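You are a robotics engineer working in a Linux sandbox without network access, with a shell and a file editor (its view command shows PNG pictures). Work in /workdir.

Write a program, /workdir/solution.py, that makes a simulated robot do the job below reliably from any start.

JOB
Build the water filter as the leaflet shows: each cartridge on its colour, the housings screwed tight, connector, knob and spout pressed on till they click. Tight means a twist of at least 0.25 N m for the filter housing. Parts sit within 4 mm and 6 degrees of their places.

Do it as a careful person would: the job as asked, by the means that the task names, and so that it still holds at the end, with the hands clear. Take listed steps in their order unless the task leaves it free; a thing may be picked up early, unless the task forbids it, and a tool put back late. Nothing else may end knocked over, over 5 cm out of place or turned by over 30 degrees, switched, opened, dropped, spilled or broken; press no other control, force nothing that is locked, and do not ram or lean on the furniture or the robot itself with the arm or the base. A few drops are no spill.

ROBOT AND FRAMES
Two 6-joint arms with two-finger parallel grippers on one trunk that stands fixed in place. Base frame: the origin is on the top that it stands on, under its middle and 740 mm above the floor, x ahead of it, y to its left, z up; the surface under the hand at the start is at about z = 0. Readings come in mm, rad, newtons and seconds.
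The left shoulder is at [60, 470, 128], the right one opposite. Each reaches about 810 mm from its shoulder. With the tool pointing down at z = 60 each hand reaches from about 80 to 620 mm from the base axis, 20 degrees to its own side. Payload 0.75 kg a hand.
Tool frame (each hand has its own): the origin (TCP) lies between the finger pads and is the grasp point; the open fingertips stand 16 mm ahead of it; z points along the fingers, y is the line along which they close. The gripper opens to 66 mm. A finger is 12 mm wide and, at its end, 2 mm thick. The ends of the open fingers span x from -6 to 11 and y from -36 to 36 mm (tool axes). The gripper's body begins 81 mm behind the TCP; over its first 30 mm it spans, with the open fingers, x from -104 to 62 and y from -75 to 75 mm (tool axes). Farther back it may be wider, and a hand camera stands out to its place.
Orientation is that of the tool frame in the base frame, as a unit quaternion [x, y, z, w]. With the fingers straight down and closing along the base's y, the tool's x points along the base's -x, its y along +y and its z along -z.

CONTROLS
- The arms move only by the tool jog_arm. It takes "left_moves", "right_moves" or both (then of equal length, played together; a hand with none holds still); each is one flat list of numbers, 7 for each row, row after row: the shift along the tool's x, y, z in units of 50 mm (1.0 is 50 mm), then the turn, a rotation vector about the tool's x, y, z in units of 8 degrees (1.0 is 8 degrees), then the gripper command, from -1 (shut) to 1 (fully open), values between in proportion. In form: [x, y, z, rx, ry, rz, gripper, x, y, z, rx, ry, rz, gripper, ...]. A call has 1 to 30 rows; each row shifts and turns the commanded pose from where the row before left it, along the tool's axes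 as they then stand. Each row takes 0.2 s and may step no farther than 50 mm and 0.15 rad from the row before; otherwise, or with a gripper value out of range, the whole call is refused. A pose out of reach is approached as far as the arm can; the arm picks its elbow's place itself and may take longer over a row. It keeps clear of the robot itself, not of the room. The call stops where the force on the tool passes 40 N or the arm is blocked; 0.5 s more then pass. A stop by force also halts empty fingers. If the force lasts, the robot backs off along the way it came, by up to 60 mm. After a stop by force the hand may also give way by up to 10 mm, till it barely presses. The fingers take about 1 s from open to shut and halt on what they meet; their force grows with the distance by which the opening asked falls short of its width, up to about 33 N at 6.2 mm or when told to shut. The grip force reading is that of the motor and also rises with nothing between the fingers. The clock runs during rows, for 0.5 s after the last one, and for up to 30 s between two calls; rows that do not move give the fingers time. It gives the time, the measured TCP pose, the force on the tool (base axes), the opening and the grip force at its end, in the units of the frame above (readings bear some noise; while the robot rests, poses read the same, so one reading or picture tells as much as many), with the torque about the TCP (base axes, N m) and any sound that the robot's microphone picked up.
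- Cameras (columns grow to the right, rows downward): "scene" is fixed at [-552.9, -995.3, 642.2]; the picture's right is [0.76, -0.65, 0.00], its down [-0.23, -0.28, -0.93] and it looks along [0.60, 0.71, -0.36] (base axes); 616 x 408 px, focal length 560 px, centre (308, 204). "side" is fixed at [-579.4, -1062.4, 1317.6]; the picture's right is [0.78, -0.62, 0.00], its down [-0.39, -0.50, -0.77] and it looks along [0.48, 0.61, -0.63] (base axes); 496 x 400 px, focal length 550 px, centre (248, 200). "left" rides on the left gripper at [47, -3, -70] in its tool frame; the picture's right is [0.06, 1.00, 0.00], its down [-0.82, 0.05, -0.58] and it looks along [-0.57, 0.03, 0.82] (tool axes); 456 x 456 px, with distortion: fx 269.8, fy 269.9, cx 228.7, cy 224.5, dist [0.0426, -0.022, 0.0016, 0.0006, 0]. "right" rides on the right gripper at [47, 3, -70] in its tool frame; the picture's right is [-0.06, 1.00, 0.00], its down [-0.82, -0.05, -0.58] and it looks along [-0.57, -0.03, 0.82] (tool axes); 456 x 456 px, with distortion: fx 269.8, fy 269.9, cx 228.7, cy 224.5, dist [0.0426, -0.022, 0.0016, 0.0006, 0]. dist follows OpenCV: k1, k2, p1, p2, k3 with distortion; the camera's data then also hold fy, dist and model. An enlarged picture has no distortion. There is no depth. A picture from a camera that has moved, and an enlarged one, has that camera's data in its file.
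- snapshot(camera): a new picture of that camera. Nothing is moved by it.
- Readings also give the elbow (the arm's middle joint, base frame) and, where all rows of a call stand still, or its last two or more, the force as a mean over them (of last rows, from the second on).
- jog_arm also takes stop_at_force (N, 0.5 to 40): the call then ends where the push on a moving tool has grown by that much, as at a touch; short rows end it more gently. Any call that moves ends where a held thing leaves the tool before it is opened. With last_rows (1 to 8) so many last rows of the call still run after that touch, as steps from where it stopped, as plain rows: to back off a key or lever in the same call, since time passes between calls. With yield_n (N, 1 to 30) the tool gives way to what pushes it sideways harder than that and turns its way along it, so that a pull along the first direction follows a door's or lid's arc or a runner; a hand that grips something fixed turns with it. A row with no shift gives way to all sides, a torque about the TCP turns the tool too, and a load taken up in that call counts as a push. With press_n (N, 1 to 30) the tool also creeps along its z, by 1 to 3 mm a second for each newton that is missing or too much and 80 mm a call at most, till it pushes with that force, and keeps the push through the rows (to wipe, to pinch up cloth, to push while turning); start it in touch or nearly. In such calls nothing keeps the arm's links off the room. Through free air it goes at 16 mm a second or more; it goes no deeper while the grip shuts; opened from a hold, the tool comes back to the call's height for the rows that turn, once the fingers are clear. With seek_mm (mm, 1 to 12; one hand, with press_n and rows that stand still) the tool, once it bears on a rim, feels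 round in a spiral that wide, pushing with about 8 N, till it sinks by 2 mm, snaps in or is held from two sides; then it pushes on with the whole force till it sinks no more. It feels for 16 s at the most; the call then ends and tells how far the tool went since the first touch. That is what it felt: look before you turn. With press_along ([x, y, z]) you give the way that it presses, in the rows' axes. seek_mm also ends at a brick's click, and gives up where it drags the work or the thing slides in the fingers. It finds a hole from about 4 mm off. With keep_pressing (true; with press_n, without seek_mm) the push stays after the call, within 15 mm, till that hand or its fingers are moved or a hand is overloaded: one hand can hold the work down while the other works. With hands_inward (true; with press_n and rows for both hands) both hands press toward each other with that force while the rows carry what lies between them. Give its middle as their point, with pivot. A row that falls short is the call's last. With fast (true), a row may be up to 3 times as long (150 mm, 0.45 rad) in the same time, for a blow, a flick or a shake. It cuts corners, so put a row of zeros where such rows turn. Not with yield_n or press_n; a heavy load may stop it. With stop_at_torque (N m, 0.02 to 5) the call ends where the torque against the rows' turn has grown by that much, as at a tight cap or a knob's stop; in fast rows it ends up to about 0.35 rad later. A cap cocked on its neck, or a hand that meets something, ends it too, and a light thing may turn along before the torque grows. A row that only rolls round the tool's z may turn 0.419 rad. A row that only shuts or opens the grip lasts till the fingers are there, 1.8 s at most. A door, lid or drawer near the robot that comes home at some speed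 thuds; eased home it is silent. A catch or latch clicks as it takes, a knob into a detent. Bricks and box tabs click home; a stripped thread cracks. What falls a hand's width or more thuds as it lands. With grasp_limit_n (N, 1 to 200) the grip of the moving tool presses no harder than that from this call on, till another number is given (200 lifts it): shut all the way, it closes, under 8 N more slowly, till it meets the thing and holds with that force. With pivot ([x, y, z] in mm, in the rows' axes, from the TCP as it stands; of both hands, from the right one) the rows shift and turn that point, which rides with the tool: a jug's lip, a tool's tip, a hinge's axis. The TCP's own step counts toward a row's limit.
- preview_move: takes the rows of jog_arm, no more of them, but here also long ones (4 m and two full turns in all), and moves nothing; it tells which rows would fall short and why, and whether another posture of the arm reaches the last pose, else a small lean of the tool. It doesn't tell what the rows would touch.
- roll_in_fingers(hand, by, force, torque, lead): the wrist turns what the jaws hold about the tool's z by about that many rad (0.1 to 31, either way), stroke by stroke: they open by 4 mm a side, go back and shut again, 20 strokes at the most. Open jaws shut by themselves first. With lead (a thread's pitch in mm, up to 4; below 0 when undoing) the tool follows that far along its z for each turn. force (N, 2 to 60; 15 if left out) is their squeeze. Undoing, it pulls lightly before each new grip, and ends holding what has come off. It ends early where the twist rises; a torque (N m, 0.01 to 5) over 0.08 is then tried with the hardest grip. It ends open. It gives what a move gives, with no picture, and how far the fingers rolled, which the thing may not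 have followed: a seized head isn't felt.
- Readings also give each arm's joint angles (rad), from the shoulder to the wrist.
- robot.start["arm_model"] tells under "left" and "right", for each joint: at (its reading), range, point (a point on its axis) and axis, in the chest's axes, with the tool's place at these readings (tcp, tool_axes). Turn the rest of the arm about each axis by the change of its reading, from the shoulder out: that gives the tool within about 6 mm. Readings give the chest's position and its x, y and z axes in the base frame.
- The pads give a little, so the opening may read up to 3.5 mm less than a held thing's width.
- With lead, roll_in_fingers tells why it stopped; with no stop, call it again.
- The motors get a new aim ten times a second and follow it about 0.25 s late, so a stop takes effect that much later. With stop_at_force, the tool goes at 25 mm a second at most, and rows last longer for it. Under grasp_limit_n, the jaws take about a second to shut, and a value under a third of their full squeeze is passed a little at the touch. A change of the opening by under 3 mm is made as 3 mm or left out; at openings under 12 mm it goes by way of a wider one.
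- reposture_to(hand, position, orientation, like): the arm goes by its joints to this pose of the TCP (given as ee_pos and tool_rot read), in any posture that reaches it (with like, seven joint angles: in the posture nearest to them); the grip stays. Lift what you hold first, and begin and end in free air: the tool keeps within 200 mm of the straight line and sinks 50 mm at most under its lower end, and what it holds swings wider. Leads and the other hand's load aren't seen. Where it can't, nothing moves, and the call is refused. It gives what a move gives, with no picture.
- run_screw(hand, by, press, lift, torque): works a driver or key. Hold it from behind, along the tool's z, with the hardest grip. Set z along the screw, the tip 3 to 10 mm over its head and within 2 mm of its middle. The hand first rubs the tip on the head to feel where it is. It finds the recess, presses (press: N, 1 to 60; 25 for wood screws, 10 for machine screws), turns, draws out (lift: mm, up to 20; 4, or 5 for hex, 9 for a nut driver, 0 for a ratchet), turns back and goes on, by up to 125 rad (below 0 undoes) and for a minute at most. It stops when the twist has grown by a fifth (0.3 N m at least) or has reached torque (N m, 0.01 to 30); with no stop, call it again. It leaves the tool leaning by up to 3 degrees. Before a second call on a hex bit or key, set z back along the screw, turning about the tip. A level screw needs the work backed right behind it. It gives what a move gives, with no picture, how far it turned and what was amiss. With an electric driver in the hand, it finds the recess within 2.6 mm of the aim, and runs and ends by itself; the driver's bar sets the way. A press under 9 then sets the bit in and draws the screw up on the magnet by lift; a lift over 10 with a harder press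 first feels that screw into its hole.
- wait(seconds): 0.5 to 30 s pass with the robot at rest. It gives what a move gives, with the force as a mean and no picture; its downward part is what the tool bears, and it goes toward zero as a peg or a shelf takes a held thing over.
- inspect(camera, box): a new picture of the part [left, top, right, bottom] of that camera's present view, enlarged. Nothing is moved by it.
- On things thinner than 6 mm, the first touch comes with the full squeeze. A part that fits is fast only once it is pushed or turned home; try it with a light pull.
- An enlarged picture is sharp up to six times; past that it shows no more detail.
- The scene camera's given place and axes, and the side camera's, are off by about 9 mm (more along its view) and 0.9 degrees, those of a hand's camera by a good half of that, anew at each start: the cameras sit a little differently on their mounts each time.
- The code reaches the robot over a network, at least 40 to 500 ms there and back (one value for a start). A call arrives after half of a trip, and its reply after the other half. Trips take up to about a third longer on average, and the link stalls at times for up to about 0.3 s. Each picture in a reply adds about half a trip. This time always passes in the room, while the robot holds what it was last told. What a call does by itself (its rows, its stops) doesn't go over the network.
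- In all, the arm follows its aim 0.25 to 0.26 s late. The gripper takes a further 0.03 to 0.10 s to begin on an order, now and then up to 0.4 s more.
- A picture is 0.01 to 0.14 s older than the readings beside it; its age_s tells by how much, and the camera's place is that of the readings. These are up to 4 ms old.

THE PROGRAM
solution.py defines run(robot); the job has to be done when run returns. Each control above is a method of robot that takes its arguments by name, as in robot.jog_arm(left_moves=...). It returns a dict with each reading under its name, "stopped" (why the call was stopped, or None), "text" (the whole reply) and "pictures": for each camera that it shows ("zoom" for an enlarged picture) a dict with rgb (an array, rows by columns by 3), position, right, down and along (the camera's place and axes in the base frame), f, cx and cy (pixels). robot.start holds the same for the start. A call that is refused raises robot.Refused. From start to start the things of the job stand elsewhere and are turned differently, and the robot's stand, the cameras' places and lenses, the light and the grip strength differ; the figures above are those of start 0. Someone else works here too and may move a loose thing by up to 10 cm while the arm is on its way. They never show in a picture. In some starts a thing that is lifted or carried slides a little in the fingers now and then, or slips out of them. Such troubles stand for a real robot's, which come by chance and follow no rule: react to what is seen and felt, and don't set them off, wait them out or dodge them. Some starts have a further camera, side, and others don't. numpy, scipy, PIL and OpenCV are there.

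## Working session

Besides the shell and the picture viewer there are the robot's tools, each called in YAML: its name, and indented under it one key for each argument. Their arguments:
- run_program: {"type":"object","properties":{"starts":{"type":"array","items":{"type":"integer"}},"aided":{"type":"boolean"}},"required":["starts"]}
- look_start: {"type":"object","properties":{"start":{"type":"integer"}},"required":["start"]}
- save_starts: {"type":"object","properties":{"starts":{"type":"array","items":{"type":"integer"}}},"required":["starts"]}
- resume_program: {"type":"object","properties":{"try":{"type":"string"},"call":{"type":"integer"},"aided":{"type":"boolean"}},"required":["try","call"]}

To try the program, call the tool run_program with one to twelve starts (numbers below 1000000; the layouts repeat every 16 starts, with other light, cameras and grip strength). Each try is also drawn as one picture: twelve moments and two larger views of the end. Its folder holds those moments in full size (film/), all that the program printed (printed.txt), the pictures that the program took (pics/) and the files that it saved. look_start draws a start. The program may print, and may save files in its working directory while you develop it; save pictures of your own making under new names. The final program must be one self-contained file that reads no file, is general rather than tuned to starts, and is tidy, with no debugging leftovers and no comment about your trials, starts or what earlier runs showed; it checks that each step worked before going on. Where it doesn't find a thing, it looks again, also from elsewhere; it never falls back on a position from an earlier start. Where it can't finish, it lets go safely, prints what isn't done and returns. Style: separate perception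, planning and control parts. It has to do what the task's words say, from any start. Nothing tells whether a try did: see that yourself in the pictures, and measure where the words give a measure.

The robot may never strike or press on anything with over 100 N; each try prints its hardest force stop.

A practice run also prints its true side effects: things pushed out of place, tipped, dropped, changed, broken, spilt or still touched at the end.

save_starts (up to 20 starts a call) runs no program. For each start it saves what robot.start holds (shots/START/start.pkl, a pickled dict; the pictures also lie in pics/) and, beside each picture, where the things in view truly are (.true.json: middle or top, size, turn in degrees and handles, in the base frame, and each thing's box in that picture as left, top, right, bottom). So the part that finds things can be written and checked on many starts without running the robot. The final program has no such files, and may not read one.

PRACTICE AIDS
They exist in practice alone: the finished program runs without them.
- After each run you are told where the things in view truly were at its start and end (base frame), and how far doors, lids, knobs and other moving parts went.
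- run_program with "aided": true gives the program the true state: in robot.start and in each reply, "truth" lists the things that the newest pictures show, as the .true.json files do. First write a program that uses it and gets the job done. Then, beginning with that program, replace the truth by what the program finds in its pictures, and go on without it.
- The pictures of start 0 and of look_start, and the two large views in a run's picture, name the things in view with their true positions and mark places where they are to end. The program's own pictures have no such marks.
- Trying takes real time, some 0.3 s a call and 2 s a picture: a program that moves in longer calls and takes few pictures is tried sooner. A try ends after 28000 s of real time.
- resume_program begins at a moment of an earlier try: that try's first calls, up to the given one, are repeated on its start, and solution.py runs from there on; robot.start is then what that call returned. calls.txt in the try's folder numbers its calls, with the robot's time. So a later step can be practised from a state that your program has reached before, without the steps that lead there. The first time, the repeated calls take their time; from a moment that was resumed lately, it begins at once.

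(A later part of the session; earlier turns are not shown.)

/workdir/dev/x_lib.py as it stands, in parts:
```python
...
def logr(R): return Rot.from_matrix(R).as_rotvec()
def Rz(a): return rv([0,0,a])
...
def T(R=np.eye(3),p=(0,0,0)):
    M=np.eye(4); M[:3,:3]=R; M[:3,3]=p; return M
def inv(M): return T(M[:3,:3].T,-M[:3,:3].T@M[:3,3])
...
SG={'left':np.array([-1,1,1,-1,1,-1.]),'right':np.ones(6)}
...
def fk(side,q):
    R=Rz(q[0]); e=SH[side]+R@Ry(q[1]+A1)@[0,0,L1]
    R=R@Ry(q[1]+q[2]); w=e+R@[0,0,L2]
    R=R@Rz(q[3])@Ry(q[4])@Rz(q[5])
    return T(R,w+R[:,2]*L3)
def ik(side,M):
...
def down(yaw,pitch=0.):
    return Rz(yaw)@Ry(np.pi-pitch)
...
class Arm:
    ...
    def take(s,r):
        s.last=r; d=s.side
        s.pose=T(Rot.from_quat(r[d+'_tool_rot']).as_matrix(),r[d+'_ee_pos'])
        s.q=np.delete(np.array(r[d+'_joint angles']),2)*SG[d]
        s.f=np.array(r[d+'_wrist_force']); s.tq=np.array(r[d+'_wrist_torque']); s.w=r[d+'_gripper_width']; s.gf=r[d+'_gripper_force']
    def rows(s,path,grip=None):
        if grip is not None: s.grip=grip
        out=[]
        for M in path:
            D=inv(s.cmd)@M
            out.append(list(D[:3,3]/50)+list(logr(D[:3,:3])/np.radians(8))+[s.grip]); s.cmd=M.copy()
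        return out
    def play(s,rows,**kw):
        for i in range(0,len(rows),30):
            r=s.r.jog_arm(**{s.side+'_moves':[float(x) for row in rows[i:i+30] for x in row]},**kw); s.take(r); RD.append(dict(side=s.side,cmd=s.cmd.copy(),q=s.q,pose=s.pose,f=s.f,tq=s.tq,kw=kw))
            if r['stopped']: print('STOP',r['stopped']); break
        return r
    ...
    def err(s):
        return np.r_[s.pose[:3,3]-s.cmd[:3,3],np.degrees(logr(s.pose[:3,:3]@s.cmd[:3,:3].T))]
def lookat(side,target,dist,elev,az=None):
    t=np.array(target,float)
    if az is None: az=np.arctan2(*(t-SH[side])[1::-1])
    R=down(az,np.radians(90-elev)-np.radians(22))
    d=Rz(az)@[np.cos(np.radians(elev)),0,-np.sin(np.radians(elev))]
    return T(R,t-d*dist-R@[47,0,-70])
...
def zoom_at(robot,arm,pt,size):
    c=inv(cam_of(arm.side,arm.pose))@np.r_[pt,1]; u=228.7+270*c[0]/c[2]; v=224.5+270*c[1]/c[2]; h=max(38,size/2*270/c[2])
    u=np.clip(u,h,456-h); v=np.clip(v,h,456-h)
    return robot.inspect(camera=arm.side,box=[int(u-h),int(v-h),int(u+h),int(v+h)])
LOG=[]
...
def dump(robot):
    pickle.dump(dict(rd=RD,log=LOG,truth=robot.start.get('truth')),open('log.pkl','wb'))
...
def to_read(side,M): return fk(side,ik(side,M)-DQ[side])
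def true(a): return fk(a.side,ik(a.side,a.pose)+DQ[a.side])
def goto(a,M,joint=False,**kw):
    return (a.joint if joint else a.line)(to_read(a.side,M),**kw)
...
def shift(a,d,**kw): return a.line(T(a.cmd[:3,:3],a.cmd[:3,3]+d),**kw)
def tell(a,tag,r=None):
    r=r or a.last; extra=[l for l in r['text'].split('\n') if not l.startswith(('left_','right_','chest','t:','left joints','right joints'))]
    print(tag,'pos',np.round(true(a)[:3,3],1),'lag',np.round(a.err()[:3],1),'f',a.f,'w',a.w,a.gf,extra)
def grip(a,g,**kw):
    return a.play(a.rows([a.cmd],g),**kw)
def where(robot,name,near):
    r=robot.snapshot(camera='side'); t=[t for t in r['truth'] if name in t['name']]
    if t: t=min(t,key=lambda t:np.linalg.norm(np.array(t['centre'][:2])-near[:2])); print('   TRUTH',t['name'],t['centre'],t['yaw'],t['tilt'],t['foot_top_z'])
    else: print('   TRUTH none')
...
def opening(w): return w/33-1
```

run_program:
  starts: [3]
  aided: true

```text
start 3: the program ran to its end; ended at 77 s after 68 calls; force stops 0; side effects: filter inlet is still touched; picture: runs/019_start3/film.png
truly, at the start (base frame, mm): filter base middle [295.0, 50.0, 29.0], turned -90.0 degrees; sealing ring middle [184.0, 354.0, 17.0], turned -93.0 degrees; sediment cartridge middle [458.0, 473.0, 48.0], turned 139.0 degrees; sealing ring middle [274.0, 350.0, 17.0], turned -93.0 degrees; carbon cartridge middle [131.0, 250.0, 48.0], turned 101.0 degrees; sealing ring middle [364.0, 345.0, 17.0], turned -93.0 degrees; mineral cartridge middle [446.0, 275.0, 48.0], turned 49.0 degrees; filter housing middle [233.0, -371.0, 28.0], turned -117.0 degrees; filter housing middle [446.0, -166.0, 28.0], turned 78.0 degrees; filter housing middle [430.0, 106.0, 28.0], turned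 121.0 degrees; hose connector middle [209.0, -84.0, 10.0], turned 137.0 degrees; flow knob middle [457.0, -64.0, 11.0], turned -126.0 degrees; filter spout middle [504.0, -369.0, 85.0], turned -41.0 degrees; ribbed board middle [274.0, 350.0, 7.0], turned -93.0 degrees; filter leaflet middle [609.0, 50.0, 133.0], turned -90.0 degrees; spout holder middle [483.0, -333.0, 13.0], turned -101.0 degrees
truly, at the end (base frame, mm): filter base middle [295.0, 50.0, 29.0], turned -90.0 degrees; sealing ring middle [184.0, 354.0, 17.0], turned -93.0 degrees; sediment cartridge middle [458.0, 473.0, 48.0], turned 139.0 degrees; sealing ring middle [274.0, 350.0, 17.0], turned -93.0 degrees; carbon cartridge middle [131.0, 250.0, 48.0], turned 101.0 degrees; sealing ring middle [364.0, 345.0, 17.0], turned -93.0 degrees; mineral cartridge middle [446.0, 275.0, 48.0], turned 49.0 degrees; filter housing middle [233.0, -371.0, 28.0], turned -117.0 degrees; filter housing middle [446.0, -166.0, 28.0], turned 78.0 degrees; filter housing middle [430.0, 106.0, 28.0], turned 121.0 degrees; hose connector middle [297.0, 217.0, 77.0], turned -168.0 degrees; flow knob middle [457.0, -64.0, 11.0], turned -126.0 degrees; filter spout middle [504.0, -369.0, 85.0], turned -41.0 degrees; ribbed board middle [274.0, 350.0, 7.0], turned -93.0 degrees; red cross handle middle [265.0, -505.0, 14.0], turned -70.0 degrees; valve shroud middle [370.0, -500.0, 14.0], turned -90.0 degrees
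descend (-0.2 -0.8 h0.1 fz3 fxy1)
shut pos [210.5 -84.7  19.4] lag [1.2 2.7 5.4] f [1.1 1.6 4.8] w 17.4 32.8 []
   TRUTH hose connector [207.0, -89.0, 106.0] 74.0 91 [95.0, 116.0]
descend (0.6 -0.8 h-0.6 fz6 fxy2)
   TRUTH hose connector [210.0, 19.0, 10.0] -6.0 90 [-2.0, 21.0]
{'name': 'hose connector', 'centre': [210.0, 19.0, 10.0], 'size': [19.0, 19.0, 50.0], 'yaw': -6.0, 'tilt': 90, 'foot_top_z': [-2.0, 21.0]}
descend (7.8 6.9 h4.4 fz16 fxy10)
shut pos [209.4  18.4  19.9] lag [-0.  -8.4 13.3] f [-0.2 -1.8 10.2] w 17.4 32.8 []
   TRUTH hose connector [199.0, 29.0, 117.0] -1.0 88 [104.0, 129.0]
[-0.419 -0.006  2.42  -1.194  0.768 -1.065]
descend (-0.9 0.3 h46.5 fz3 fxy1) (-1.9 0.6 h40.8 fz2 fxy1) (-1.1 0.1 h36.7 fz3 fxy1) (-0.1 0.5 h31.6 fz2 fxy2) (0.5 0.3 h29.2 fz2 fxy3) (-0.0 0.6 h27.2 fz2 fxy2) (-0.2 0.6 h25.2 fz2 fxy2) (0.4 0.2 h23.2 fz4 fxy2) (-0.2 -0.5 h21.1 fz3 fxy2) (-1.2 -0.4 h18.2 fz2 fxy2) (-1.1 -0.6 h16.0 fz3 fxy2)
   TRUTH hose connector [298.0, 217.0, 77.0] -168.0 1 [52.0, 102.0]
```

```bash
cd $(/tmp/lastrun); tail -3 calls.txt; /tmp/show 4
```

```text
66 75.8 s jog_arm
67 76.0 s snapshot
68 76.4 s snapshot
```

View /tmp/m.png

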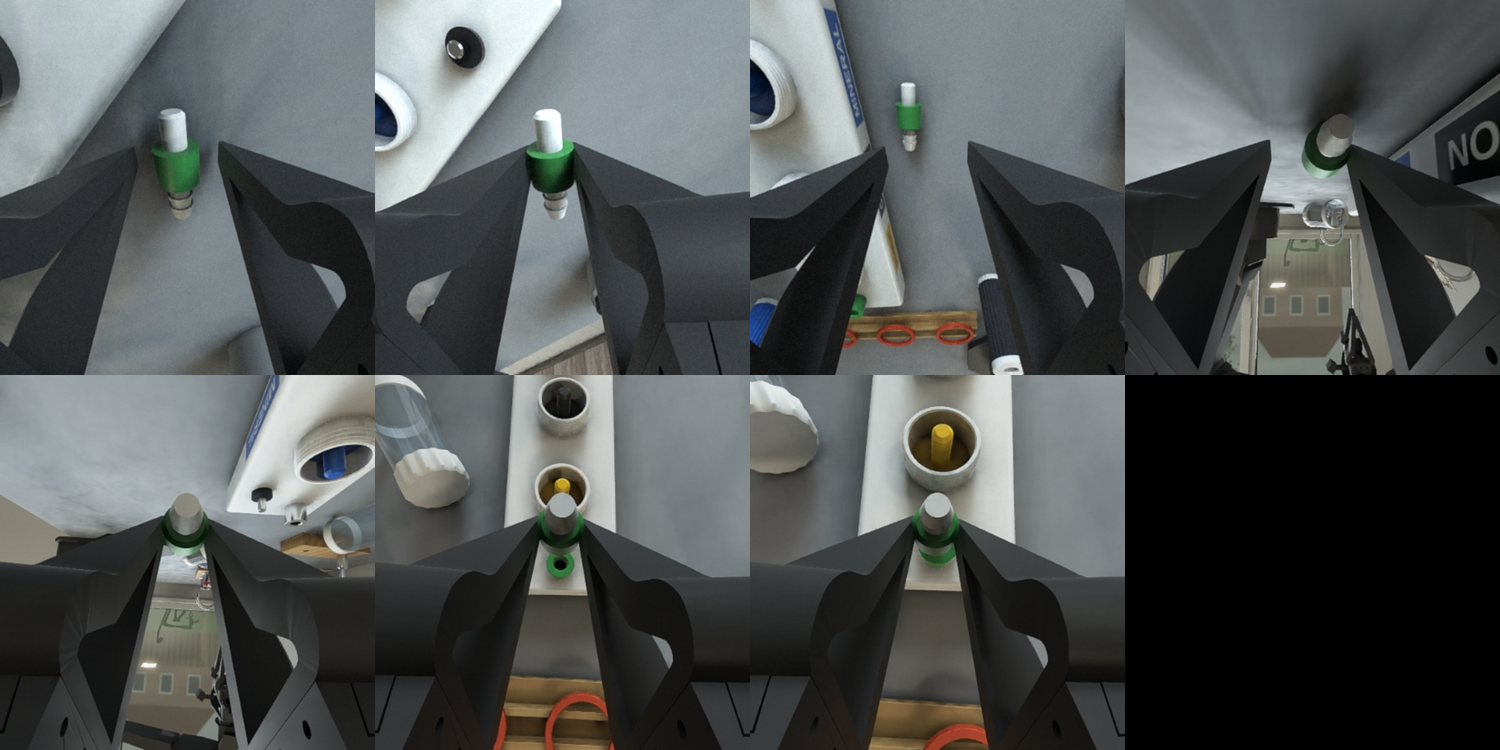

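```bash
cd /workdir; cat > dev/e12.py <<'E'
def run(robot):
    robot.start=robot.wait(seconds=.5); L=Arm(robot,'left'); L.grip=-1
    G=T(down(0,np.pi/4),[0,0,23])@T(Rz(np.pi))@T(p=[0,0,-10]); tip=np.r_[inv(G)[:3,3],1]
    shift(L,[-2.5,0,0]); where(robot,'connector',[295,217])
    for k in range(14):
        shift(L,[0,0,-2.5]); print(k,np.round(true(L)@tip,1)[:3],L.f, L.last['stopped'],L.last.get('heard'))
        if L.f[2]>10: break
    where(robot,'connector',[295,217]); robot.inspect(camera='scene',box=[240,200,340,275])
    for n in(15,22,30):
        r=L.play(L.rows([L.cmd]*8),press_n=n,press_along=list(true(L)[:3,:3].T@[0,0,-1.])); tell(L,'press'); where(robot,'connector',[295,217]); robot.inspect(camera='scene',box=[240,200,340,275])
        if 'heard' in r['text']: break
    print(list(r)); print(robot.preview_move(left_moves=[0,0,0,0,0,0,-1]))
    dump(robot)
E
cat dev/x_lib.py dev/e12.py > solution.py
```

```text
(no output)
```

resume_program:
  try: "019_start3"
  call: 66
  aided: true

```text
start 3: the program ran to its end; ended at 89 s after 16 calls; force stops 0; side effects: filter foot is still touched; filter inlet is still touched; picture: runs/020_start3/film.png
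truly, at the start (base frame, mm): filter base middle [295.0, 50.0, 29.0], turned -90.0 degrees; sealing ring middle [184.0, 354.0, 17.0], turned -93.0 degrees; sediment cartridge middle [458.0, 473.0, 48.0], turned 139.0 degrees; sealing ring middle [274.0, 350.0, 17.0], turned -93.0 degrees; carbon cartridge middle [131.0, 250.0, 48.0], turned 101.0 degrees; sealing ring middle [364.0, 345.0, 17.0], turned -93.0 degrees; mineral cartridge middle [446.0, 275.0, 48.0], turned 49.0 degrees; filter housing middle [233.0, -371.0, 28.0], turned -117.0 degrees; filter housing middle [446.0, -166.0, 28.0], turned 78.0 degrees; filter housing middle [430.0, 106.0, 28.0], turned 121.0 degrees; hose connector middle [209.0, -84.0, 10.0], turned 137.0 degrees; flow knob middle [457.0, -64.0, 11.0], turned -126.0 degrees; filter spout middle [504.0, -369.0, 85.0], turned -41.0 degrees; ribbed board middle [274.0, 350.0, 7.0], turned -93.0 degrees; filter leaflet middle [609.0, 50.0, 133.0], turned -90.0 degrees; spout holder middle [483.0, -333.0, 13.0], turned -101.0 degrees
truly, at the end (base frame, mm): filter base middle [295.0, 50.0, 29.0], turned -90.0 degrees; sealing ring middle [184.0, 354.0, 17.0], turned -93.0 degrees; sediment cartridge middle [458.0, 473.0, 48.0], turned 139.0 degrees; sealing ring middle [274.0, 350.0, 17.0], turned -93.0 degrees; carbon cartridge middle [131.0, 250.0, 48.0], turned 101.0 degrees; sealing ring middle [364.0, 345.0, 17.0], turned -93.0 degrees; mineral cartridge middle [446.0, 275.0, 48.0], turned 49.0 degrees; filter housing middle [233.0, -371.0, 28.0], turned -117.0 degrees; filter housing middle [446.0, -166.0, 28.0], turned 78.0 degrees; filter housing middle [430.0, 106.0, 28.0], turned 121.0 degrees; hose connector middle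 [295.0, 217.0, 61.0], turned -167.0 degrees; flow knob middle [457.0, -64.0, 11.0], turned -126.0 degrees; filter spout middle [504.0, -369.0, 85.0], turned -41.0 degrees; ribbed board middle [274.0, 350.0, 7.0], turned -93.0 degrees; red cross handle middle [265.0, -505.0, 14.0], turned -70.0 degrees; valve shroud middle [370.0, -500.0, 14.0], turned -90.0 degrees
ght_joint angles', 'right_elbow', "left joints allow a turn about the tool's z of", 'chest position', 'chest axes', 'heard', 'truth', 'pictures']
{'stopped': None, 'text': 'every row is in reach', 'every row is in reach': '', 'truth': [{'name': 'filter base', 'centre': [295.0, 50.0, 29.0], 'size': [380.0, 100.0, 58.0], 'yaw': -90.0, 'tilt': 0, 'foot_top_z': [0.0, 58.0]}, {'name': 'sealing ring', 'centre': [184.0, 354.0, 17.0], 'size': [59.0, 59.0, 5.0], 'yaw': -93.0, 'tilt': 0, 'foot_top_z': [14.0, 19.0]}, {'name': 'sediment cartridge', 'centre': [458.0, 473.0, 48.0], 'size': [36.0, 36.0, 95.0], 'yaw': 139.0, 'tilt': 0, 'foot_top_z': [0.0, 95.0]}, {'name': 'sealing ring', 'centre': [274.0, 350.0, 17.0], 'size': [59.0, 59.0, 5.0], 'yaw': -93.0, 'tilt': 0, 'foot_top_z': [14.0, 19.0]}, {'name': 'carbon cartridge', 'centre': [131.0, 250.0, 48.0], 'size': [36.0, 36.0, 95.0], 'yaw': 101.0, 'tilt': 0, 'foot_top_z': [0.0, 95.0]}, {'name': 'sealing ring', 'centre': [364.0, 345.0, 17.0], 'size': [59.0, 59.0, 5.0], 'yaw': -93.0, 'tilt': 0, 'foot_top_z': [14.0, 19.0]}, {'name': 'mineral cartridge', 'centre': [446.0, 275.0, 48.0], 'size': [36.0, 36.0, 95.0], 'yaw': 49.0, 'tilt': 0, 'foot_top_z': [0.0, 95.0]}, {'name': 'filter housing', 'centre': [233.0, -371.0, 28.0], 'size': [56.0, 56.0, 102.0], 'yaw': -117.0, 'tilt': 90, 'foot_top_z': [0.0, 56.0]}, {'name': 'filter housing', 'centre': [446.0, -166.0, 28.0], 'size': [56.0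, 56.0, 102.0], 'yaw': 78.0, 'tilt': 90, 'foot_top_z': [0.0, 56.0]}, {'name': 'filter housing', 'centre': [430.0, 106.0, 28.0], 'size': [56.0, 56.0, 102.0], 'yaw': 121.0, 'tilt': 90, 'foot_top_z': [0.0, 56.0]}, {'name': 'hose connector', 'centre': [295.0, 217.0, 61.0], 'size': [19.0, 19.0, 50.0], 'yaw': -167.0, 'tilt': 0, 'foot_top_z': [36.0, 86.0]}, {'name': 'flow knob', 'centre': [457.0, -64.0, 11.0], 'size': [28.0, 28.0, 21.0], 'yaw': -126.0, 'tilt': 0, 'foot_top_z': [0.0, 21.0]}, {'name': 'filter spout', 'centre': [504.0, -369.0, 85.0], 'size': [18.0, 85.0, 159.0], 'yaw': -41.0, 'tilt': 3, 'foot_top_z': [4.0, 167.0]}, {'name': 'ribbed board', 'centre': [274.0, 350.0, 7.0], 'size': [70.0, 250.0, 14.0], 'yaw': -93.0, 'tilt': 0, 'foot_top_z': [0.0, 14.0]}, {'name': 'red cross handle', 'centre': [265.0, -505.0, 14.0], 'size': [57.0, 57.0, 27.0], 'yaw': -70.0, 'tilt': 0, 'foot_top_z': [0.0, 27.0]}, {'name': 'valve shroud', 'centre': [370.0, -500.0, 14.0], 'size': [39.0, 39.0, 27.0], 'yaw': -90.0, 'tilt': 0, 'foot_top_z': [0.0, 27.0]}], 'pictures': {}}
```

```bash
cd $(/tmp/lastrun); head -18 printed.txt; /tmp/show 4
```

```text
   TRUTH hose connector [295.0, 218.0, 75.0] -168.0 1 [49.0, 100.0]
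0 [293.5 218.   46.7] [1.5 0.4 2.7] None None
1 [293.7 217.7  44.9] [0.9 1.7 5.4] None None
2 [293.7 217.5  43.6] [0.  4.  8.3] None None
3 [294.2 217.4  42.6] [-2.6  6.3 12.8] None None
   TRUTH hose connector [295.0, 217.0, 71.0] -168.0 1 [46.0, 96.0]
press pos [293.6 224.9  67.6] lag [-0.9 -0.3 -1. ] f [-6.6 10.3 19.1] w 17.4 32.7 []
   TRUTH hose connector [295.0, 217.0, 65.0] -168.0 1 [40.0, 91.0]
press pos [293.5 224.4  62.8] lag [-1.6 -1.1 -5.7] f [-10.3  14.2  26.2] w 17.4 32.7 ['heard: snap']
   TRUTH hose connector [295.0, 217.0, 61.0] -167.0 0 [36.0, 86.0]
['stopped', 'text', 't', 'left_ee_pos', 'left_tool_rot', 'left_wrist_force', 'left_mean force', 'left_wrist_torque', 'left_gripper_width', 'left_gripper_force', 'left_joint angles', 'left_elbow', 'right_ee_pos', 'right_tool_rot', 'right_wrist_force', 'right_mean force', 'right_wrist_torque', 'right_gripper_width', 'right_gripper_force', 'right_joint angles', 'right_elbow', "left joints allow a turn about the tool's z of", 'chest position', 'chest axes', 'heard', 'truth', 'pictures']
{'stopped': None, 'text': 'every row is in reach', 'every row is in reach': '', 'truth': [{'name': 'filter base', 'centre': [295.0, 50.0, 29.0], 'size': [380.0, 100.0, 58.0], 'yaw': -90.0, 'tilt': 0, 'foot_top_z': [0.0, 58.0]}, {'name': 'sealing ring', 'centre': [184.0, 354.0, 17.0], 'size': [59.0, 59.0, 5.0], 'yaw': -93.0, 'tilt': 0, 'foot_top_z': [14.0, 19.0]}, {'name': 'sediment cartridge', 'centre': [458.0, 473.0, 48.0], 'size': [36.0, 36.0, 95.0], 'yaw': 139.0, 'tilt': 0, 'foot_top_z': [0.0, 95.0]}, {'name': 'sealing ring', 'centre': [274.0, 350.0, 17.0], 'size': [59.0, 59.0, 5.0], 'yaw': -93.0, 'tilt': 0, 'foot_top_z': [14.0, 19.0]}, {'name': 'carbon cartridge', 'centre': [131.0, 250.0, 48.0], 'size': [36.0, 36.0, 95.0], 'yaw':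 101.0, 'tilt': 0, 'foot_top_z': [0.0, 95.0]}, {'name': 'sealing ring', 'centre': [364.0, 345.0, 17.0], 'size': [59.0, 59.0, 5.0], 'yaw': -93.0, 'tilt': 0, 'foot_top_z': [14.0, 19.0]}, {'name': 'mineral cartridge', 'centre': [446.0, 275.0, 48.0], 'size': [36.0, 36.0, 95.0], 'yaw': 49.0, 'tilt': 0, 'foot_top_z': [0.0, 95.0]}, {'name': 'filter housing', 'centre': [233.0, -371.0, 28.0], 'size': [56.0, 56.0, 102.0], 'yaw': -117.0, 'tilt': 90, 'foot_top_z': [0.0, 56.0]}, {'name': 'filter housing', 'centre': [446.0, -166.0, 28.0], 'size': [56.0, 56.0, 102.0], 'yaw': 78.0, 'tilt': 90, 'foot_top_z': [0.0, 56.0]}, {'name': 'filter housing', 'centre': [430.0, 106.0, 28.0], 'size': [56.0, 56.0, 102.0], 'yaw': 121.0, 'tilt': 90, 'foot_top_z': [0.0, 56.0]}, {'name': 'hose connector', 'centre': [295.0, 217.0, 61.0], 'size': [19.0, 19.0, 50.0], 'yaw': -167.0, 'tilt': 0, 'foot_top_z': [36.0, 86.0]}, {'name': 'flow knob', 'centre': [457.0, -64.0, 11.0], 'size': [28.0, 28.0, 21.0], 'yaw': -126.0, 'tilt': 0, 'foot_top_z': [0.0, 21.0]}, {'name': 'filter spout', 'centre': [504.0, -369.0, 85.0], 'size': [18.0, 85.0, 159.0], 'yaw': -41.0, 'tilt': 3, 'foot_top_z': [4.0, 167.0]}, {'name': 'ribbed board', 'centre': [274.0, 350.0, 7.0], 'size': [70.0, 250.0, 14.0], 'yaw': -93.0, 'tilt': 0, 'foot_top_z': [0.0, 14.0]}, {'name': 'red cross handle', 'centre': [265.0, -505.0, 14.0], 'size': [57.0, 57.0, 27.0], 'yaw': -70.0, 'tilt': 0, 'foot_top_z': [0.0, 27.0]}, {'name': 'valve shroud', 'centre': [370.0, -500.0, 14.0], 'size': [39.0, 39.0, 27.0], 'yaw': -90.0, 'tilt': 0, 'foot_top_z': [0.0, 27.0]}], 'pictures': {}}
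```

View /tmp/m.png

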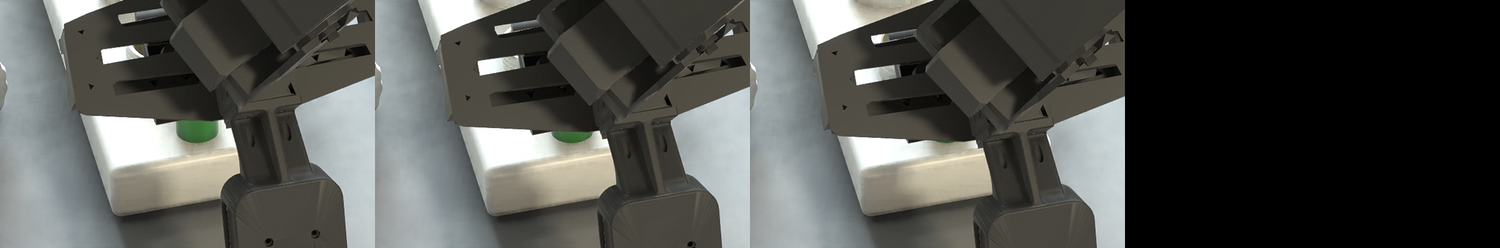

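```bash
cd /workdir/dev; cat > t_stiff.py <<'E'
exec(open('x_lib.py').read())
def jacobian(side,q):
    M=fk(side,q); J=[]
    for i in range(6):
        d=np.zeros(6); d[i]=1e-5; N=fk(side,q+d); J.append(np.r_[(N[:3,3]-M[:3,3])/1e3,logr(N[:3,:3]@M[:3,:3].T)]/1e-5)
    return np.array(J).T
RD=sum([pickle.load(open(f'../runs/{r}/log.pkl','rb'))['rd'] for r in('018_start3','019_start3')],[])
for side in('left','right'):
    D=[d for d in RD if d['side']==side]
    dq=np.array([ik(side,d['cmd'])-ik(side,d['pose']) for d in D]); tau=np.array([-jacobian(side,d['q']).T@np.r_[d['f'],d['tq']] for d in D])
    for j in range(6):
        A=np.c_[dq[:,j],np.ones(len(dq))]; x=np.linalg.lstsq(A,tau[:,j],rcond=None)[0]
        print(side,j,'K,b',x,'res',np.std(tau[:,j]-A@x).round(3),'tau sd',tau[:,j].std().round(3),'dq sd deg',np.degrees(dq[:,j].std()).round(2), 'pct',np.degrees(np.percentile(dq[:,j],[10,50,90])))
E
python3 t_stiff.py
```

```text
left 0 K,b [53.51   0.049] res 0.427 tau sd 0.533 dq sd deg 0.34 pct [-0.277 -0.06   0.361]
left 1 K,b [146.891   0.302] res 0.761 tau sd 1.378 dq sd deg 0.45 pct [-0.047  0.329  0.769]
left 2 K,b [64.362  0.397] res 0.825 tau sd 0.893 dq sd deg 0.3 pct [0.201 0.504 0.728]
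left 3 K,b [-1.778  0.04 ] res 0.244 tau sd 0.245 dq sd deg 0.63 pct [-1.417 -0.264  0.115]
left 4 K,b [15.303 -0.062] res 0.386 tau sd 0.396 dq sd deg 0.34 pct [-0.702 -0.256  0.191]
left 5 K,b [-0.46  -0.029] res 0.07 tau sd 0.071 dq sd deg 0.61 pct [-0.515  0.04   0.676]
right 0 K,b [63.581 -0.109] res 0.279 tau sd 0.42 dq sd deg 0.28 pct [-0.2    0.051  0.336]
right 1 K,b [102.474   0.336] res 0.789 tau sd 1.138 dq sd deg 0.46 pct [-0.41   0.539  0.759]
right 2 K,b [71.481  0.525] res 0.683 tau sd 0.909 dq sd deg 0.48 pct [-0.25   0.266  0.595]
right 3 K,b [ 4.649 -0.043] res 0.13 tau sd 0.132 dq sd deg 0.27 pct [0.094 0.315 0.655]
right 4 K,b [6.666 0.032] res 0.509 tau sd 0.511 dq sd deg 0.35 pct [-0.394 -0.042  0.369]
right 5 K,b [1.367 0.003] res 0.034 tau sd 0.035 dq sd deg 0.24 pct [-0.334 -0.03   0.236]
```

```bash
cd /workdir/dev; cat >> t_stiff.py <<'E'
for d in pickle.load(open('../runs/020_start3/log.pkl','rb'))['rd']:
    side='left'; print(np.degrees(ik(side,d['cmd'])-ik(side,d['pose'])),-jacobian(side,d['q']).T@np.r_[d['f'],d['tq']],d['f'],d['tq'],np.degrees(logr(d['pose'][:3,:3]@d['cmd'][:3,:3].T)))
print()
for d in [d for d in RD if d['side']=='left'][-14:]:
    side='left'; print(np.degrees(ik(side,d['cmd'])-ik(side,d['pose'])),-jacobian(side,d['q']).T@np.r_[d['f'],d['tq']],d['f'],d['tq'])
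E
python3 t_stiff.py | tail -22; grep -o "left joints allow[^\\]*" -r ../runs/020_start3/printed.txt | head -2
```

```text
[-0.138 -0.251 -0.067 -0.016  0.044 -0.075] [-0.565  0.496  1.536  0.278  0.469 -0.063] [ 3.6 -0.8  1. ] [-0.05  0.06 -0.13] [0.162 0.198 0.096]
[-0.04   0.098  0.017 -0.114 -0.084  0.12 ] [-0.282  0.794  1.028  0.173 -0.016 -0.053] [1.5 0.4 2.7] [-0.01  0.12 -0.17] [0. 0. 0.]
[ 0.005  0.165  0.128 -0.294 -0.198  0.238] [-0.472  1.544  1.307  0.252 -0.16  -0.02 ] [0.9 1.7 5.4] [ 0.02  0.11 -0.12] [-0.    -0.056 -0.152]
[ 0.055  0.479 -0.012 -0.063 -0.106  0.381] [-0.697  2.289  1.361  0.209 -0.444 -0.041] [0.  4.  8.3] [-0.01  0.15 -0.18] [-0.189 -0.114  0.127]
[-0.052  0.63   0.077 -0.101 -0.385  0.39 ] [-0.599  3.345  1.182  0.266 -1.096  0.042] [-2.6  6.3 12.8] [ 0.01  0.24 -0.15] [-0.369 -0.132  0.047]
[-0.158 -0.155 -0.48   1.415  0.057 -1.5  ] [-0.481  4.796  0.631  0.145 -2.018  0.057] [-6.6 10.3 19.1] [ 0.04  0.27 -0.16] [-0.62  -0.014  0.091]
[-0.241 -1.084 -1.033  3.575  0.449 -4.23 ] [-0.363  6.454  0.294  0.112 -3.024  0.071] [-10.3  14.2  26.2] [-0.01  0.36 -0.22] [-1.212 -0.111 -0.042]

[ 0.398  1.073  0.962 -0.762 -0.001 -1.778] [ 0.562  4.606  3.448  0.    -0.589 -0.327] [-0.2 -1.8 10.2] [ 0.47 -0.24 -0.24]
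[-0.035 -1.113 -0.192  0.074  0.025 -0.298] [ 0.359 -1.843 -1.402 -0.104 -0.182  0.027] [-0.9 -0.7 -4.4] [-0.14 -0.1   0.13]
[ 0.065 -0.607  0.413  0.07  -0.076 -0.493] [-0.443 -0.059  1.846  0.413  1.183 -0.023] [ 5.  -3.9 -0.8] [ 0.03 -0.17  0.11]
[-0.001  0.669  0.262 -0.38  -0.206  0.273] [-0.008  0.83   0.975  0.252 -0.121 -0.029] [ 0.7 -0.1  3. ] [ 0.02  0.12 -0.14]
[-0.081  0.446  0.2    0.251  0.011 -0.479] [-0.212  0.541  0.817  0.163 -0.017 -0.01 ] [1.3 0.2 2.1] [ 0.01  0.16 -0.15]
[-0.148  0.431  0.531 -0.219 -0.387  0.247] [-0.01   0.962  1.112  0.326 -0.144 -0.031] [ 0.8 -0.2  3.3] [-0.04  0.12 -0.14]
[ 0.024  0.445  0.597 -0.41  -0.426  0.435] [-0.394  0.738  1.013  0.167  0.083 -0.035] [1.6 0.6 2.5] [-0.01  0.1  -0.13]
[ 0.133  0.493  0.469 -0.326 -0.312  0.415] [-0.247  0.715  1.4    0.333  0.146 -0.034] [ 2.4 -0.8  2.3] [-0.03  0.14 -0.16]
[ 0.237  0.506  0.44  -0.157 -0.186  0.34 ] [-0.306  0.63   1.109  0.195  0.104 -0.031] [ 2.  -0.1  2.2] [ 0.03  0.14 -0.16]
[ 0.244  0.35   0.627 -0.275 -0.396  0.351] [-0.255  0.643  1.023  0.196  0.044 -0.039] [1.7 0.  2.2] [-0.01  0.13 -0.16]
[ 0.325  0.463  0.525 -0.267 -0.351  0.415] [ 0.077  1.126  1.485  0.416 -0.121 -0.03 ] [ 1.3 -1.1  3.8] [ 0.03  0.13 -0.15]
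[ 0.209  0.445  0.527 -0.322 -0.462  0.204] [-0.324  0.914  1.297  0.248  0.064 -0.052] [1.9 0.1 3. ] [ 0.    0.11 -0.16]
[ 0.106  0.226  0.578 -0.19  -0.381  0.085] [-0.059  0.744  1.139  0.279 -0.033 -0.031] [ 1.5 -0.7  2.5] [ 0.01  0.13 -0.15]
[ 0.067  0.318  0.469 -0.058 -0.148  0.2  ] [-0.174  1.059  1.631  0.402  0.045 -0.046] [ 2.2 -0.9  3.3] [-0.02  0.12 -0.16]
left joints allow a turn about the tool's z of", 'chest position', 'chest axes', 'heard', 'truth', 'pictures']
```

```bash
cd /workdir; cat runs/006_start3/solution.py | tail -22; ls runs/006_start3/pics | grep png | tr '\n' ' '; /tmp/show 5 20 runs/006_start3
```

```text
    if az is None: az=np.arctan2(*(t-SH[side])[1::-1])
    R=down(az,np.radians(90-elev)-np.radians(22))
    d=Rz(az)@[np.cos(np.radians(elev)),0,-np.sin(np.radians(elev))]
    return T(R,t-d*dist-R@[47,0,-70])
def cam_of(side,pose):
    s=1 if side=='left' else -1
    along=np.array([-0.575,0.0335*s,0.8175]); right=np.array([0.0585*s,0.9983,0.0]); 
    along/=np.linalg.norm(along); right-=along*(right@along); right/=np.linalg.norm(right)
    return pose@T(np.c_[right,np.cross(along,right),along],[47,-3*s,-70])
def zoom_at(robot,arm,pt,size):
    c=inv(cam_of(arm.side,arm.pose))@np.r_[pt,1]; u=228.7+270*c[0]/c[2]; v=224.5+270*c[1]/c[2]; h=max(38,size/2*270/c[2])
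    u=np.clip(u,h,456-h); v=np.clip(v,h,456-h)
    return robot.inspect(camera=arm.side,box=[int(u-h),int(v-h),int(u+h),int(v+h)])
def run(robot):
    L=Arm(robot,'left'); R=Arm(robot,'right')
    L.joint(T(down(0),[300,400,280]))
    for tgt,dist,el,sz,az in (((457,-64,10),240,50,70,None),((504,-369,85),300,30,220,None),((483,-333,25),300,55,200,None),((233,-371,28),220,85,140,None),((233,-371,28),250,70,140,None),((446,-166,28),250,50,140,None),((590,-110,100),260,38,140,.3),((570,0,70),260,38,140,.3),((570,100,70),330,38,140,.5)):
        M=lookat('right',tgt,dist,el,az); print(ik('right',M))
        if ik('right',M) is None: continue
        R.joint(M); print(R.pose[:3,3],R.err(),R.last['t'])
        r=robot.snapshot(camera='right')
        zoom_at(robot,R,tgt,sz)
000_left.png 000_right.png 000_scene.png 000_side.png 003_right.png 004_zoom.png 007_right.png 008_zoom.png 010_right.png 011_zoom.png 013_right.png 014_zoom.png 017_right.png 018_zoom.png 020_right.png 021_zoom.png 024_right.png 025_zoom.png 027_right.png 028_zoom.png 030_right.png 031_zoom.png 
```

View /tmp/m.png

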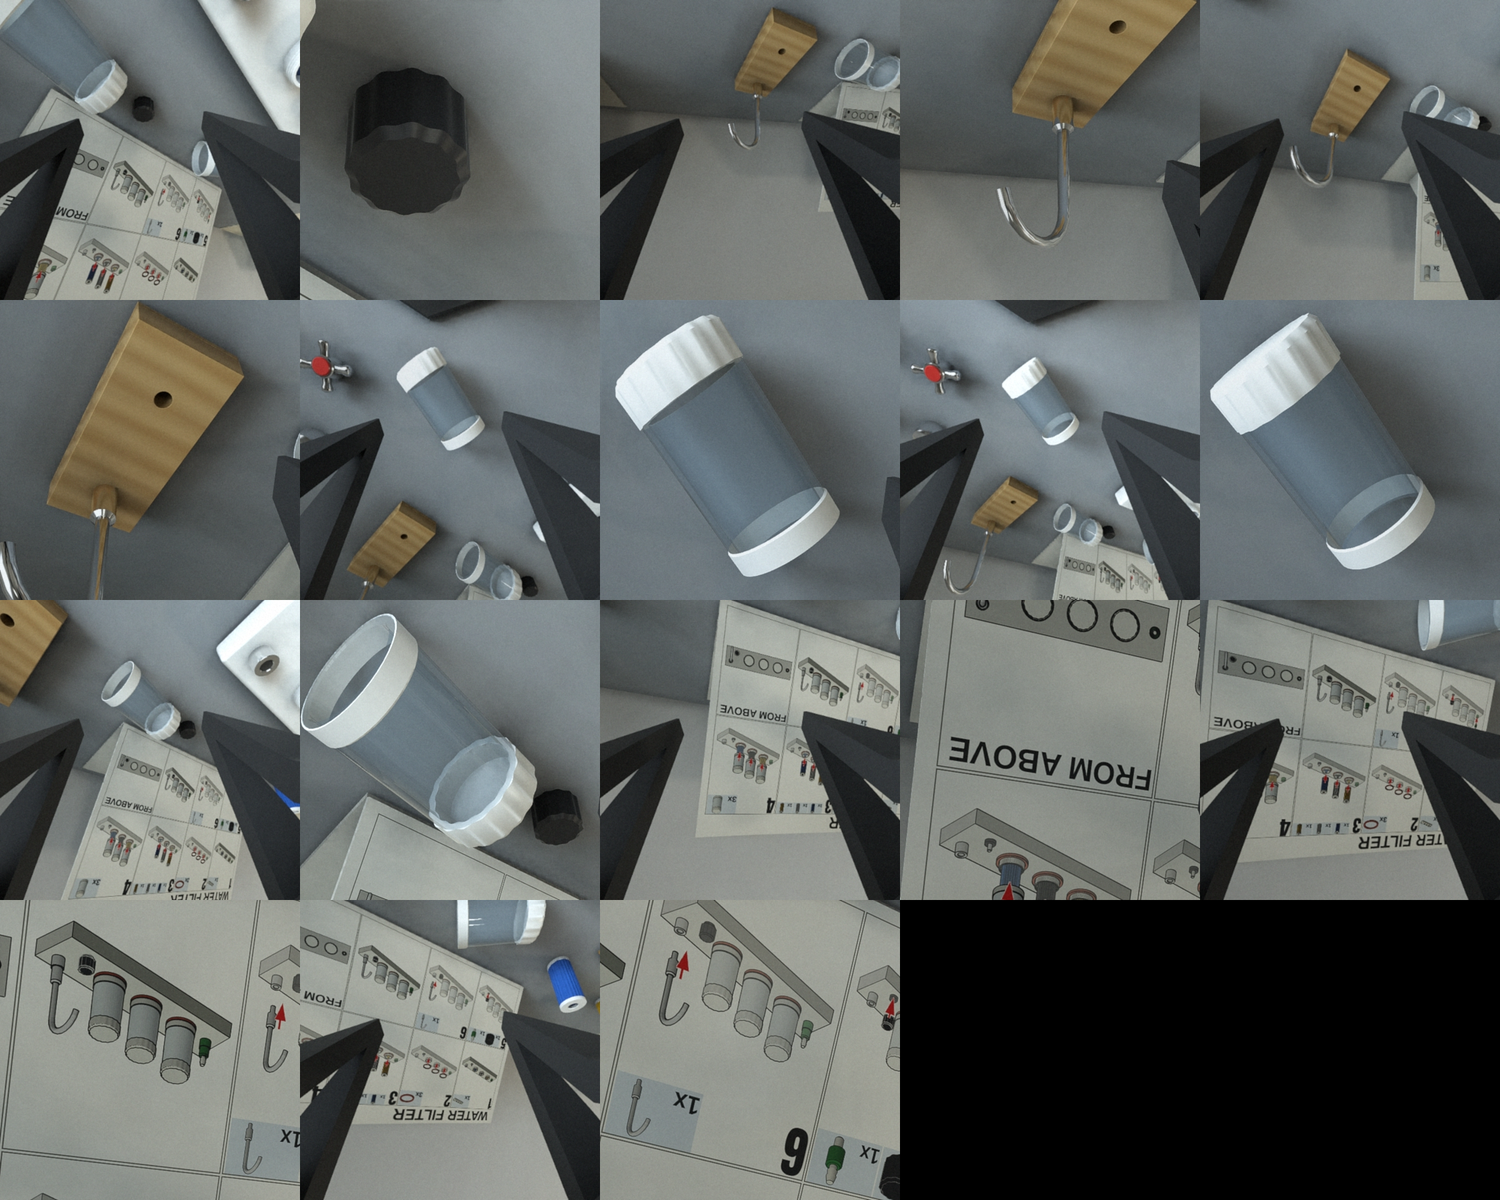

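```bash
cd /workdir; cat > dev/e13.py <<'E'
def rep(a,M,like=None):
    M=to_read(a.side,M); q=ik(a.side,M) if like is None else like
    t0=a.last['t']
    try:
        r=a.r.reposture_to(hand=a.side,position=[float(x) for x in M[:3,3]],orientation=[float(x) for x in Rot.from_matrix(M[:3,:3]).as_quat()],like=[float(x) for x in np.insert(q*SG[a.side],2,0)])
    except a.r.Refused as e:
        print('refused',e); return False
    a.take(r); a.cmd=M; print('rep %.1fs'%(r['t']-t0),np.round(a.err(),1),np.round(a.q-q,2),r['stopped']); return True
def run(robot):
    L=Arm(robot,'left'); R=Arm(robot,'right')
    goto(L,T(down(0),[300,420,300]),True)
    def look(A,tgt,dist,el,az,sz,tag):
        M=lookat(A.side,tgt,dist,el,az)
        if ik(A.side,M) is None: print('no',tag,az); return
        if rep(A,M):
            r=zoom_at(robot,A,apply(A.pose@inv(true(A)),tgt),sz); LOG.append(dict(side=A.side,q=A.q.copy(),pose=A.pose.copy(),w=A.w,pic=list(r['pictures'].values())[0],tag=tag))
    for az,el in((.3,35),(-.5,35),(.9,40),(.3,60),(-.2,65),(.8,65)): look(R,(510,-355,80),300,el,az,230,'spout')
    for az,el in((.3,45),(.7,55)): look(R,(527,-342,40),260,el,az,70,'spoutfoot')
    for az,el in((1.,85),(.6,65),(2.,70),(1.5,60)): look(R,(233,-371,28),260,el,az-1.,150,'housing')
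    for az,el in((1.,85),(.8,50),(1.5,50)): look(R,(209,-84,10),250,el,az,70,'connector')
    for az,el in((.8,65),(1.,50)): look(R,(457,-64,10),260,el,az,70,'knob')
    for az,el in((1.,60),(1.4,50)): look(R,(290,-100,45),250,el,az,90,'sockets')
    rep(R,T(down(0),[330,-300,300]))
    for az,el in((-.5,85),(0,50),(-1.,50)): look(L,(364,345,14),250,el,az,110,'ring')
    look(L,(274,350,14),330,85,-.5,300,'board')
    for az,el in((-.5,70),(0,40),(-.4,40)): look(L,(458,473,48),290,el,az,140,'cartridge')
    look(L,(0,0,150),450,20,-1.9,900,'pole'); look(L,(0,0,150),450,30,-2.4,900,'pole')
    tgt=(330,-100,330)
    M=lookat('left',tgt,400,0,-1.2); q=ik('left',to_read('left',M)); print(q); rep(L,M,q+[0,0,0,-np.pi*np.sign(q[3]),-2*q[4],-np.pi*np.sign(q[5])] if abs(q[3])>1.57 else q)
    for yaw,w in((-1.2+np.pi,66),(-1.2+np.pi/2,66),(-1.2,66),(-1.2,0),(-1.2+np.pi/2,0)):
        rep(R,T(down(yaw),[330,-100,240])); grip(R,opening(w))
        r=zoom_at(robot,L,apply(L.pose@inv(true(L)),tgt),300); LOG.append(dict(side='left',q=L.q.copy(),pose=L.pose.copy(),other=R.q.copy(),opose=R.pose.copy(),w=R.w,pic=list(r['pictures'].values())[0],tag='hand'))
    dump(robot)
def apply(M,X): return np.asarray(X,float)@M[:3,:3].T+M[:3,3]
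E
cat dev/x_lib.py dev/e13.py > solution.py
```

```text
(no output)
```

run_program:
  starts: [3]

```text
start 3: the program crashed; ended at 63 s after 56 calls; force stops 0; side effects: none; picture: runs/021_start3/film.png
truly, at the start (base frame, mm): filter base middle [295.0, 50.0, 29.0], turned -90.0 degrees; sealing ring middle [184.0, 354.0, 17.0], turned -93.0 degrees; sediment cartridge middle [458.0, 473.0, 48.0], turned 139.0 degrees; sealing ring middle [274.0, 350.0, 17.0], turned -93.0 degrees; carbon cartridge middle [131.0, 250.0, 48.0], turned 101.0 degrees; sealing ring middle [364.0, 345.0, 17.0], turned -93.0 degrees; mineral cartridge middle [446.0, 275.0, 48.0], turned 49.0 degrees; filter housing middle [233.0, -371.0, 28.0], turned -117.0 degrees; filter housing middle [446.0, -166.0, 28.0], turned 78.0 degrees; filter housing middle [430.0, 106.0, 28.0], turned 121.0 degrees; hose connector middle [209.0, -84.0, 10.0], turned 137.0 degrees; flow knob middle [457.0, -64.0, 11.0], turned -126.0 degrees; filter spout middle [504.0, -369.0, 85.0], turned -41.0 degrees; ribbed board middle [274.0, 350.0, 7.0], turned -93.0 degrees; filter leaflet middle [609.0, 50.0, 133.0], turned -90.0 degrees; spout holder middle [483.0, -333.0, 13.0], turned -101.0 degrees
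truly, at the end (base frame, mm): filter base middle [295.0, 50.0, 29.0], turned -90.0 degrees; sealing ring middle [184.0, 354.0, 17.0], turned -93.0 degrees; sediment cartridge middle [458.0, 473.0, 48.0], turned 139.0 degrees; sealing ring middle [274.0, 350.0, 17.0], turned -93.0 degrees; carbon cartridge middle [131.0, 250.0, 48.0], turned 101.0 degrees; sealing ring middle [364.0, 345.0, 17.0], turned -93.0 degrees; mineral cartridge middle [446.0, 275.0, 48.0], turned 49.0 degrees; filter housing middle [233.0, -371.0, 28.0], turned -117.0 degrees; filter housing middle [446.0, -166.0, 28.0], turned 78.0 degrees; filter housing middle [430.0, 106.0, 28.0], turned 121.0 degrees; hose connector middle [209.0, -84.0, 10.0], turned 137.0 degrees; flow knob middle [457.0, -64.0, 11.0], turned -126.0 degrees; filter spout middle [504.0, -369.0, 85.0], turned -41.0 degrees; spout holder middle [483.0, -333.0, 13.0], turned -101.0 degrees; ribbed board middle [274.0, 350.0, 7.0], turned -93.0 degrees; valve shroud middle [370.0, -500.0, 14.0], turned -90.0 degrees
 -1.  -1.  -0.3  0.3  0. ] [-0.    0.    0.    0.    0.   -0.01] None
rep 2.7s [ 0.1 -2.6 -5.8 -0.9  0.2  0.1] [-0.    0.    0.02 -0.   -0.01 -0.  ] None
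rep 2.3s [ 0.4 -0.6 -6.1 -1.4  0.4 -0.2] [-0.    0.02 -0.    0.01  0.01 -0.  ] None
rep 2.2s [-0.6 -0.5 -5.9 -1.   0.5  0.2] [ 0.    0.02  0.   -0.    0.   -0.  ] None
rep 2.5s [-1.8 -0.6 -7.5 -0.8  0.6  0.5] [ 0.    0.01  0.01  0.   -0.   -0.01] None
rep 2.0s [ -0.6   0.6 -14.4  -1.6   1.5   0.2] [ 0.    0.03 -0.01 -0.01  0.01  0.  ] None
rep 1.6s [ 1.1  1.8 -7.9 -0.8  0.9  0.3] [-0.    0.02 -0.    0.01 -0.   -0.01] None
rep 1.8s [-0.3 -0.2 -7.2 -1.3  0.7 -0.1] [ 0.    0.02 -0.   -0.01  0.01  0.01] None
rep 2.1s [-1.6  1.2 -5.5 -0.4  0.7  0.5] [ 0.01  0.    0.02  0.   -0.   -0.  ] None
rep 44.9s [-3.9  1.9 -4.5  0.6  1.1  0.4] [ 0.    0.    0.01 -0.    0.01 -0.01] None
rep 2.1s [-0.7  0.8 -3.2  0.8  0.6  0. ] [-0.    0.01 -0.    0.    0.01  0.  ] None
rep 2.7s [-4.1  0.3 -5.1  0.1  0.9  0.2] [-0.   -0.    0.02  0.   -0.   -0.  ] None
rep 2.1s [-1.5  1.3 -5.1  0.4  0.7 -0.1] [ 0.    0.    0.02 -0.   -0.01  0.  ] None
rep 2.0s [-2.8 -0.8 -5.8 -0.2  1.5  0.2] [ 0.    0.01  0.01 -0.    0.01 -0.  ] None
rep 2.1s [-0.8  1.1 -2.3  0.3  0.8  0.2] [-0.    0.01 -0.    0.01  0.01 -0.01] None
rep 2.1s [-3.4 -1.4 -6.7 -0.3  0.9  0.3] [-0.    0.    0.02  0.01 -0.   -0.01] None
rep 2.1s [ 2.   0.7 -2.   0.5 -0.3  0.6] [-0.   -0.    0.    0.01 -0.01 -0.  ] None
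Traceback (most recent call last):
  File "solution.py", line 156, in run
    look(L,(0,0,150),450,20,-1.9,900,'pole'); look(L,(0,0,150),450,30,-2.4,900,'pole')
    ~~~~^^^^^^^^^^^^^^^^^^^^^^^^^^^^^^^^^^^^
  File "solution.py", line 145, in look
    r=zoom_at(robot,A,apply(A.pose@inv(true(A)),tgt),sz); LOG.append(dict(side=A.side,q=A.q.copy(),pose=A.pose.copy(),w=A.w,pic=list(r['pictures'].values())[0],tag=tag))
  File "solution.py", line 80, in zoom_at
    return robot.inspect(camera=arm.side,box=[int(u-h),int(v-h),int(u+h),int(v+h)])
           ~~~~~~~~~~~~~^^^^^^^^^^^^^^^^^^^^^^^^^^^^^^^^^^^^^^^^^^^^^^^^^^^^^^^^^^^
Refused: -96 is not a number from 0 to 456
```

```bash
cd $(/tmp/lastrun); head -20 printed.txt; /tmp/show 7 40
```

```text
rep 4.5s [-0.7  0.9 -4.7 -0.2  1.  -0.1] [ 0.01  0.01  0.   -0.01  0.01  0.01] None
rep 2.4s [-2.2 -2.  -6.4 -0.4  1.   0. ] [-0.    0.    0.02  0.01 -0.01 -0.  ] None
rep 3.3s [ -1.8   0.2 -12.5   0.1   2.2   0.1] [ 0.    0.02  0.02 -0.01  0.    0.  ] None
rep 2.1s [-2.1 -0.2 -6.   0.   1.1  0.1] [-0.    0.    0.02  0.   -0.   -0.  ] None
rep 1.7s [-1.3 -0.7 -6.  -0.2  1.   0.2] [-0.    0.    0.01  0.    0.   -0.01] None
rep 2.2s [-1.1  0.3 -6.3 -0.4  0.9 -0.3] [ 0.    0.    0.02 -0.   -0.    0.01] None
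rep 2.2s [ 0.9 -1.  -8.1 -0.4  1.5  0.1] [-0.    0.02 -0.    0.    0.01 -0.01] None
rep 1.7s [-3.  -0.3 -7.2 -0.4  0.9 -0.3] [ 0.    0.    0.02 -0.01 -0.    0.  ] None
rep 2.0s [ 2.7  0.8 -2.8 -0.1  0.4 -0.1] [-0.    0.01 -0.    0.   -0.01 -0.  ] None
rep 1.9s [-0.3  0.  -1.2 -0.6  0.8 -0. ] [-0.    0.01 -0.    0.    0.01 -0.  ] None
rep 2.6s [-1.6 -1.  -4.7 -0.5  0.9  0.2] [-0.    0.01  0.01  0.   -0.   -0.  ] None
rep 1.7s [-0.3 -1.  -1.  -0.3  0.3  0. ] [-0.    0.    0.    0.    0.   -0.01] None
rep 2.7s [ 0.1 -2.6 -5.8 -0.9  0.2  0.1] [-0.    0.    0.02 -0.   -0.01 -0.  ] None
rep 2.3s [ 0.4 -0.6 -6.1 -1.4  0.4 -0.2] [-0.    0.02 -0.    0.01  0.01 -0.  ] None
rep 2.2s [-0.6 -0.5 -5.9 -1.   0.5  0.2] [ 0.    0.02  0.   -0.    0.   -0.  ] None
rep 2.5s [-1.8 -0.6 -7.5 -0.8  0.6  0.5] [ 0.    0.01  0.01  0.   -0.   -0.01] None
rep 2.0s [ -0.6   0.6 -14.4  -1.6   1.5   0.2] [ 0.    0.03 -0.01 -0.01  0.01  0.  ] None
rep 1.6s [ 1.1  1.8 -7.9 -0.8  0.9  0.3] [-0.    0.02 -0.    0.01 -0.   -0.01] None
rep 1.8s [-0.3 -0.2 -7.2 -1.3  0.7 -0.1] [ 0.    0.02 -0.   -0.01  0.01  0.01] None
rep 2.1s [-1.6  1.2 -5.5 -0.4  0.7  0.5] [ 0.01  0.    0.02  0.   -0.   -0.  ] None
```

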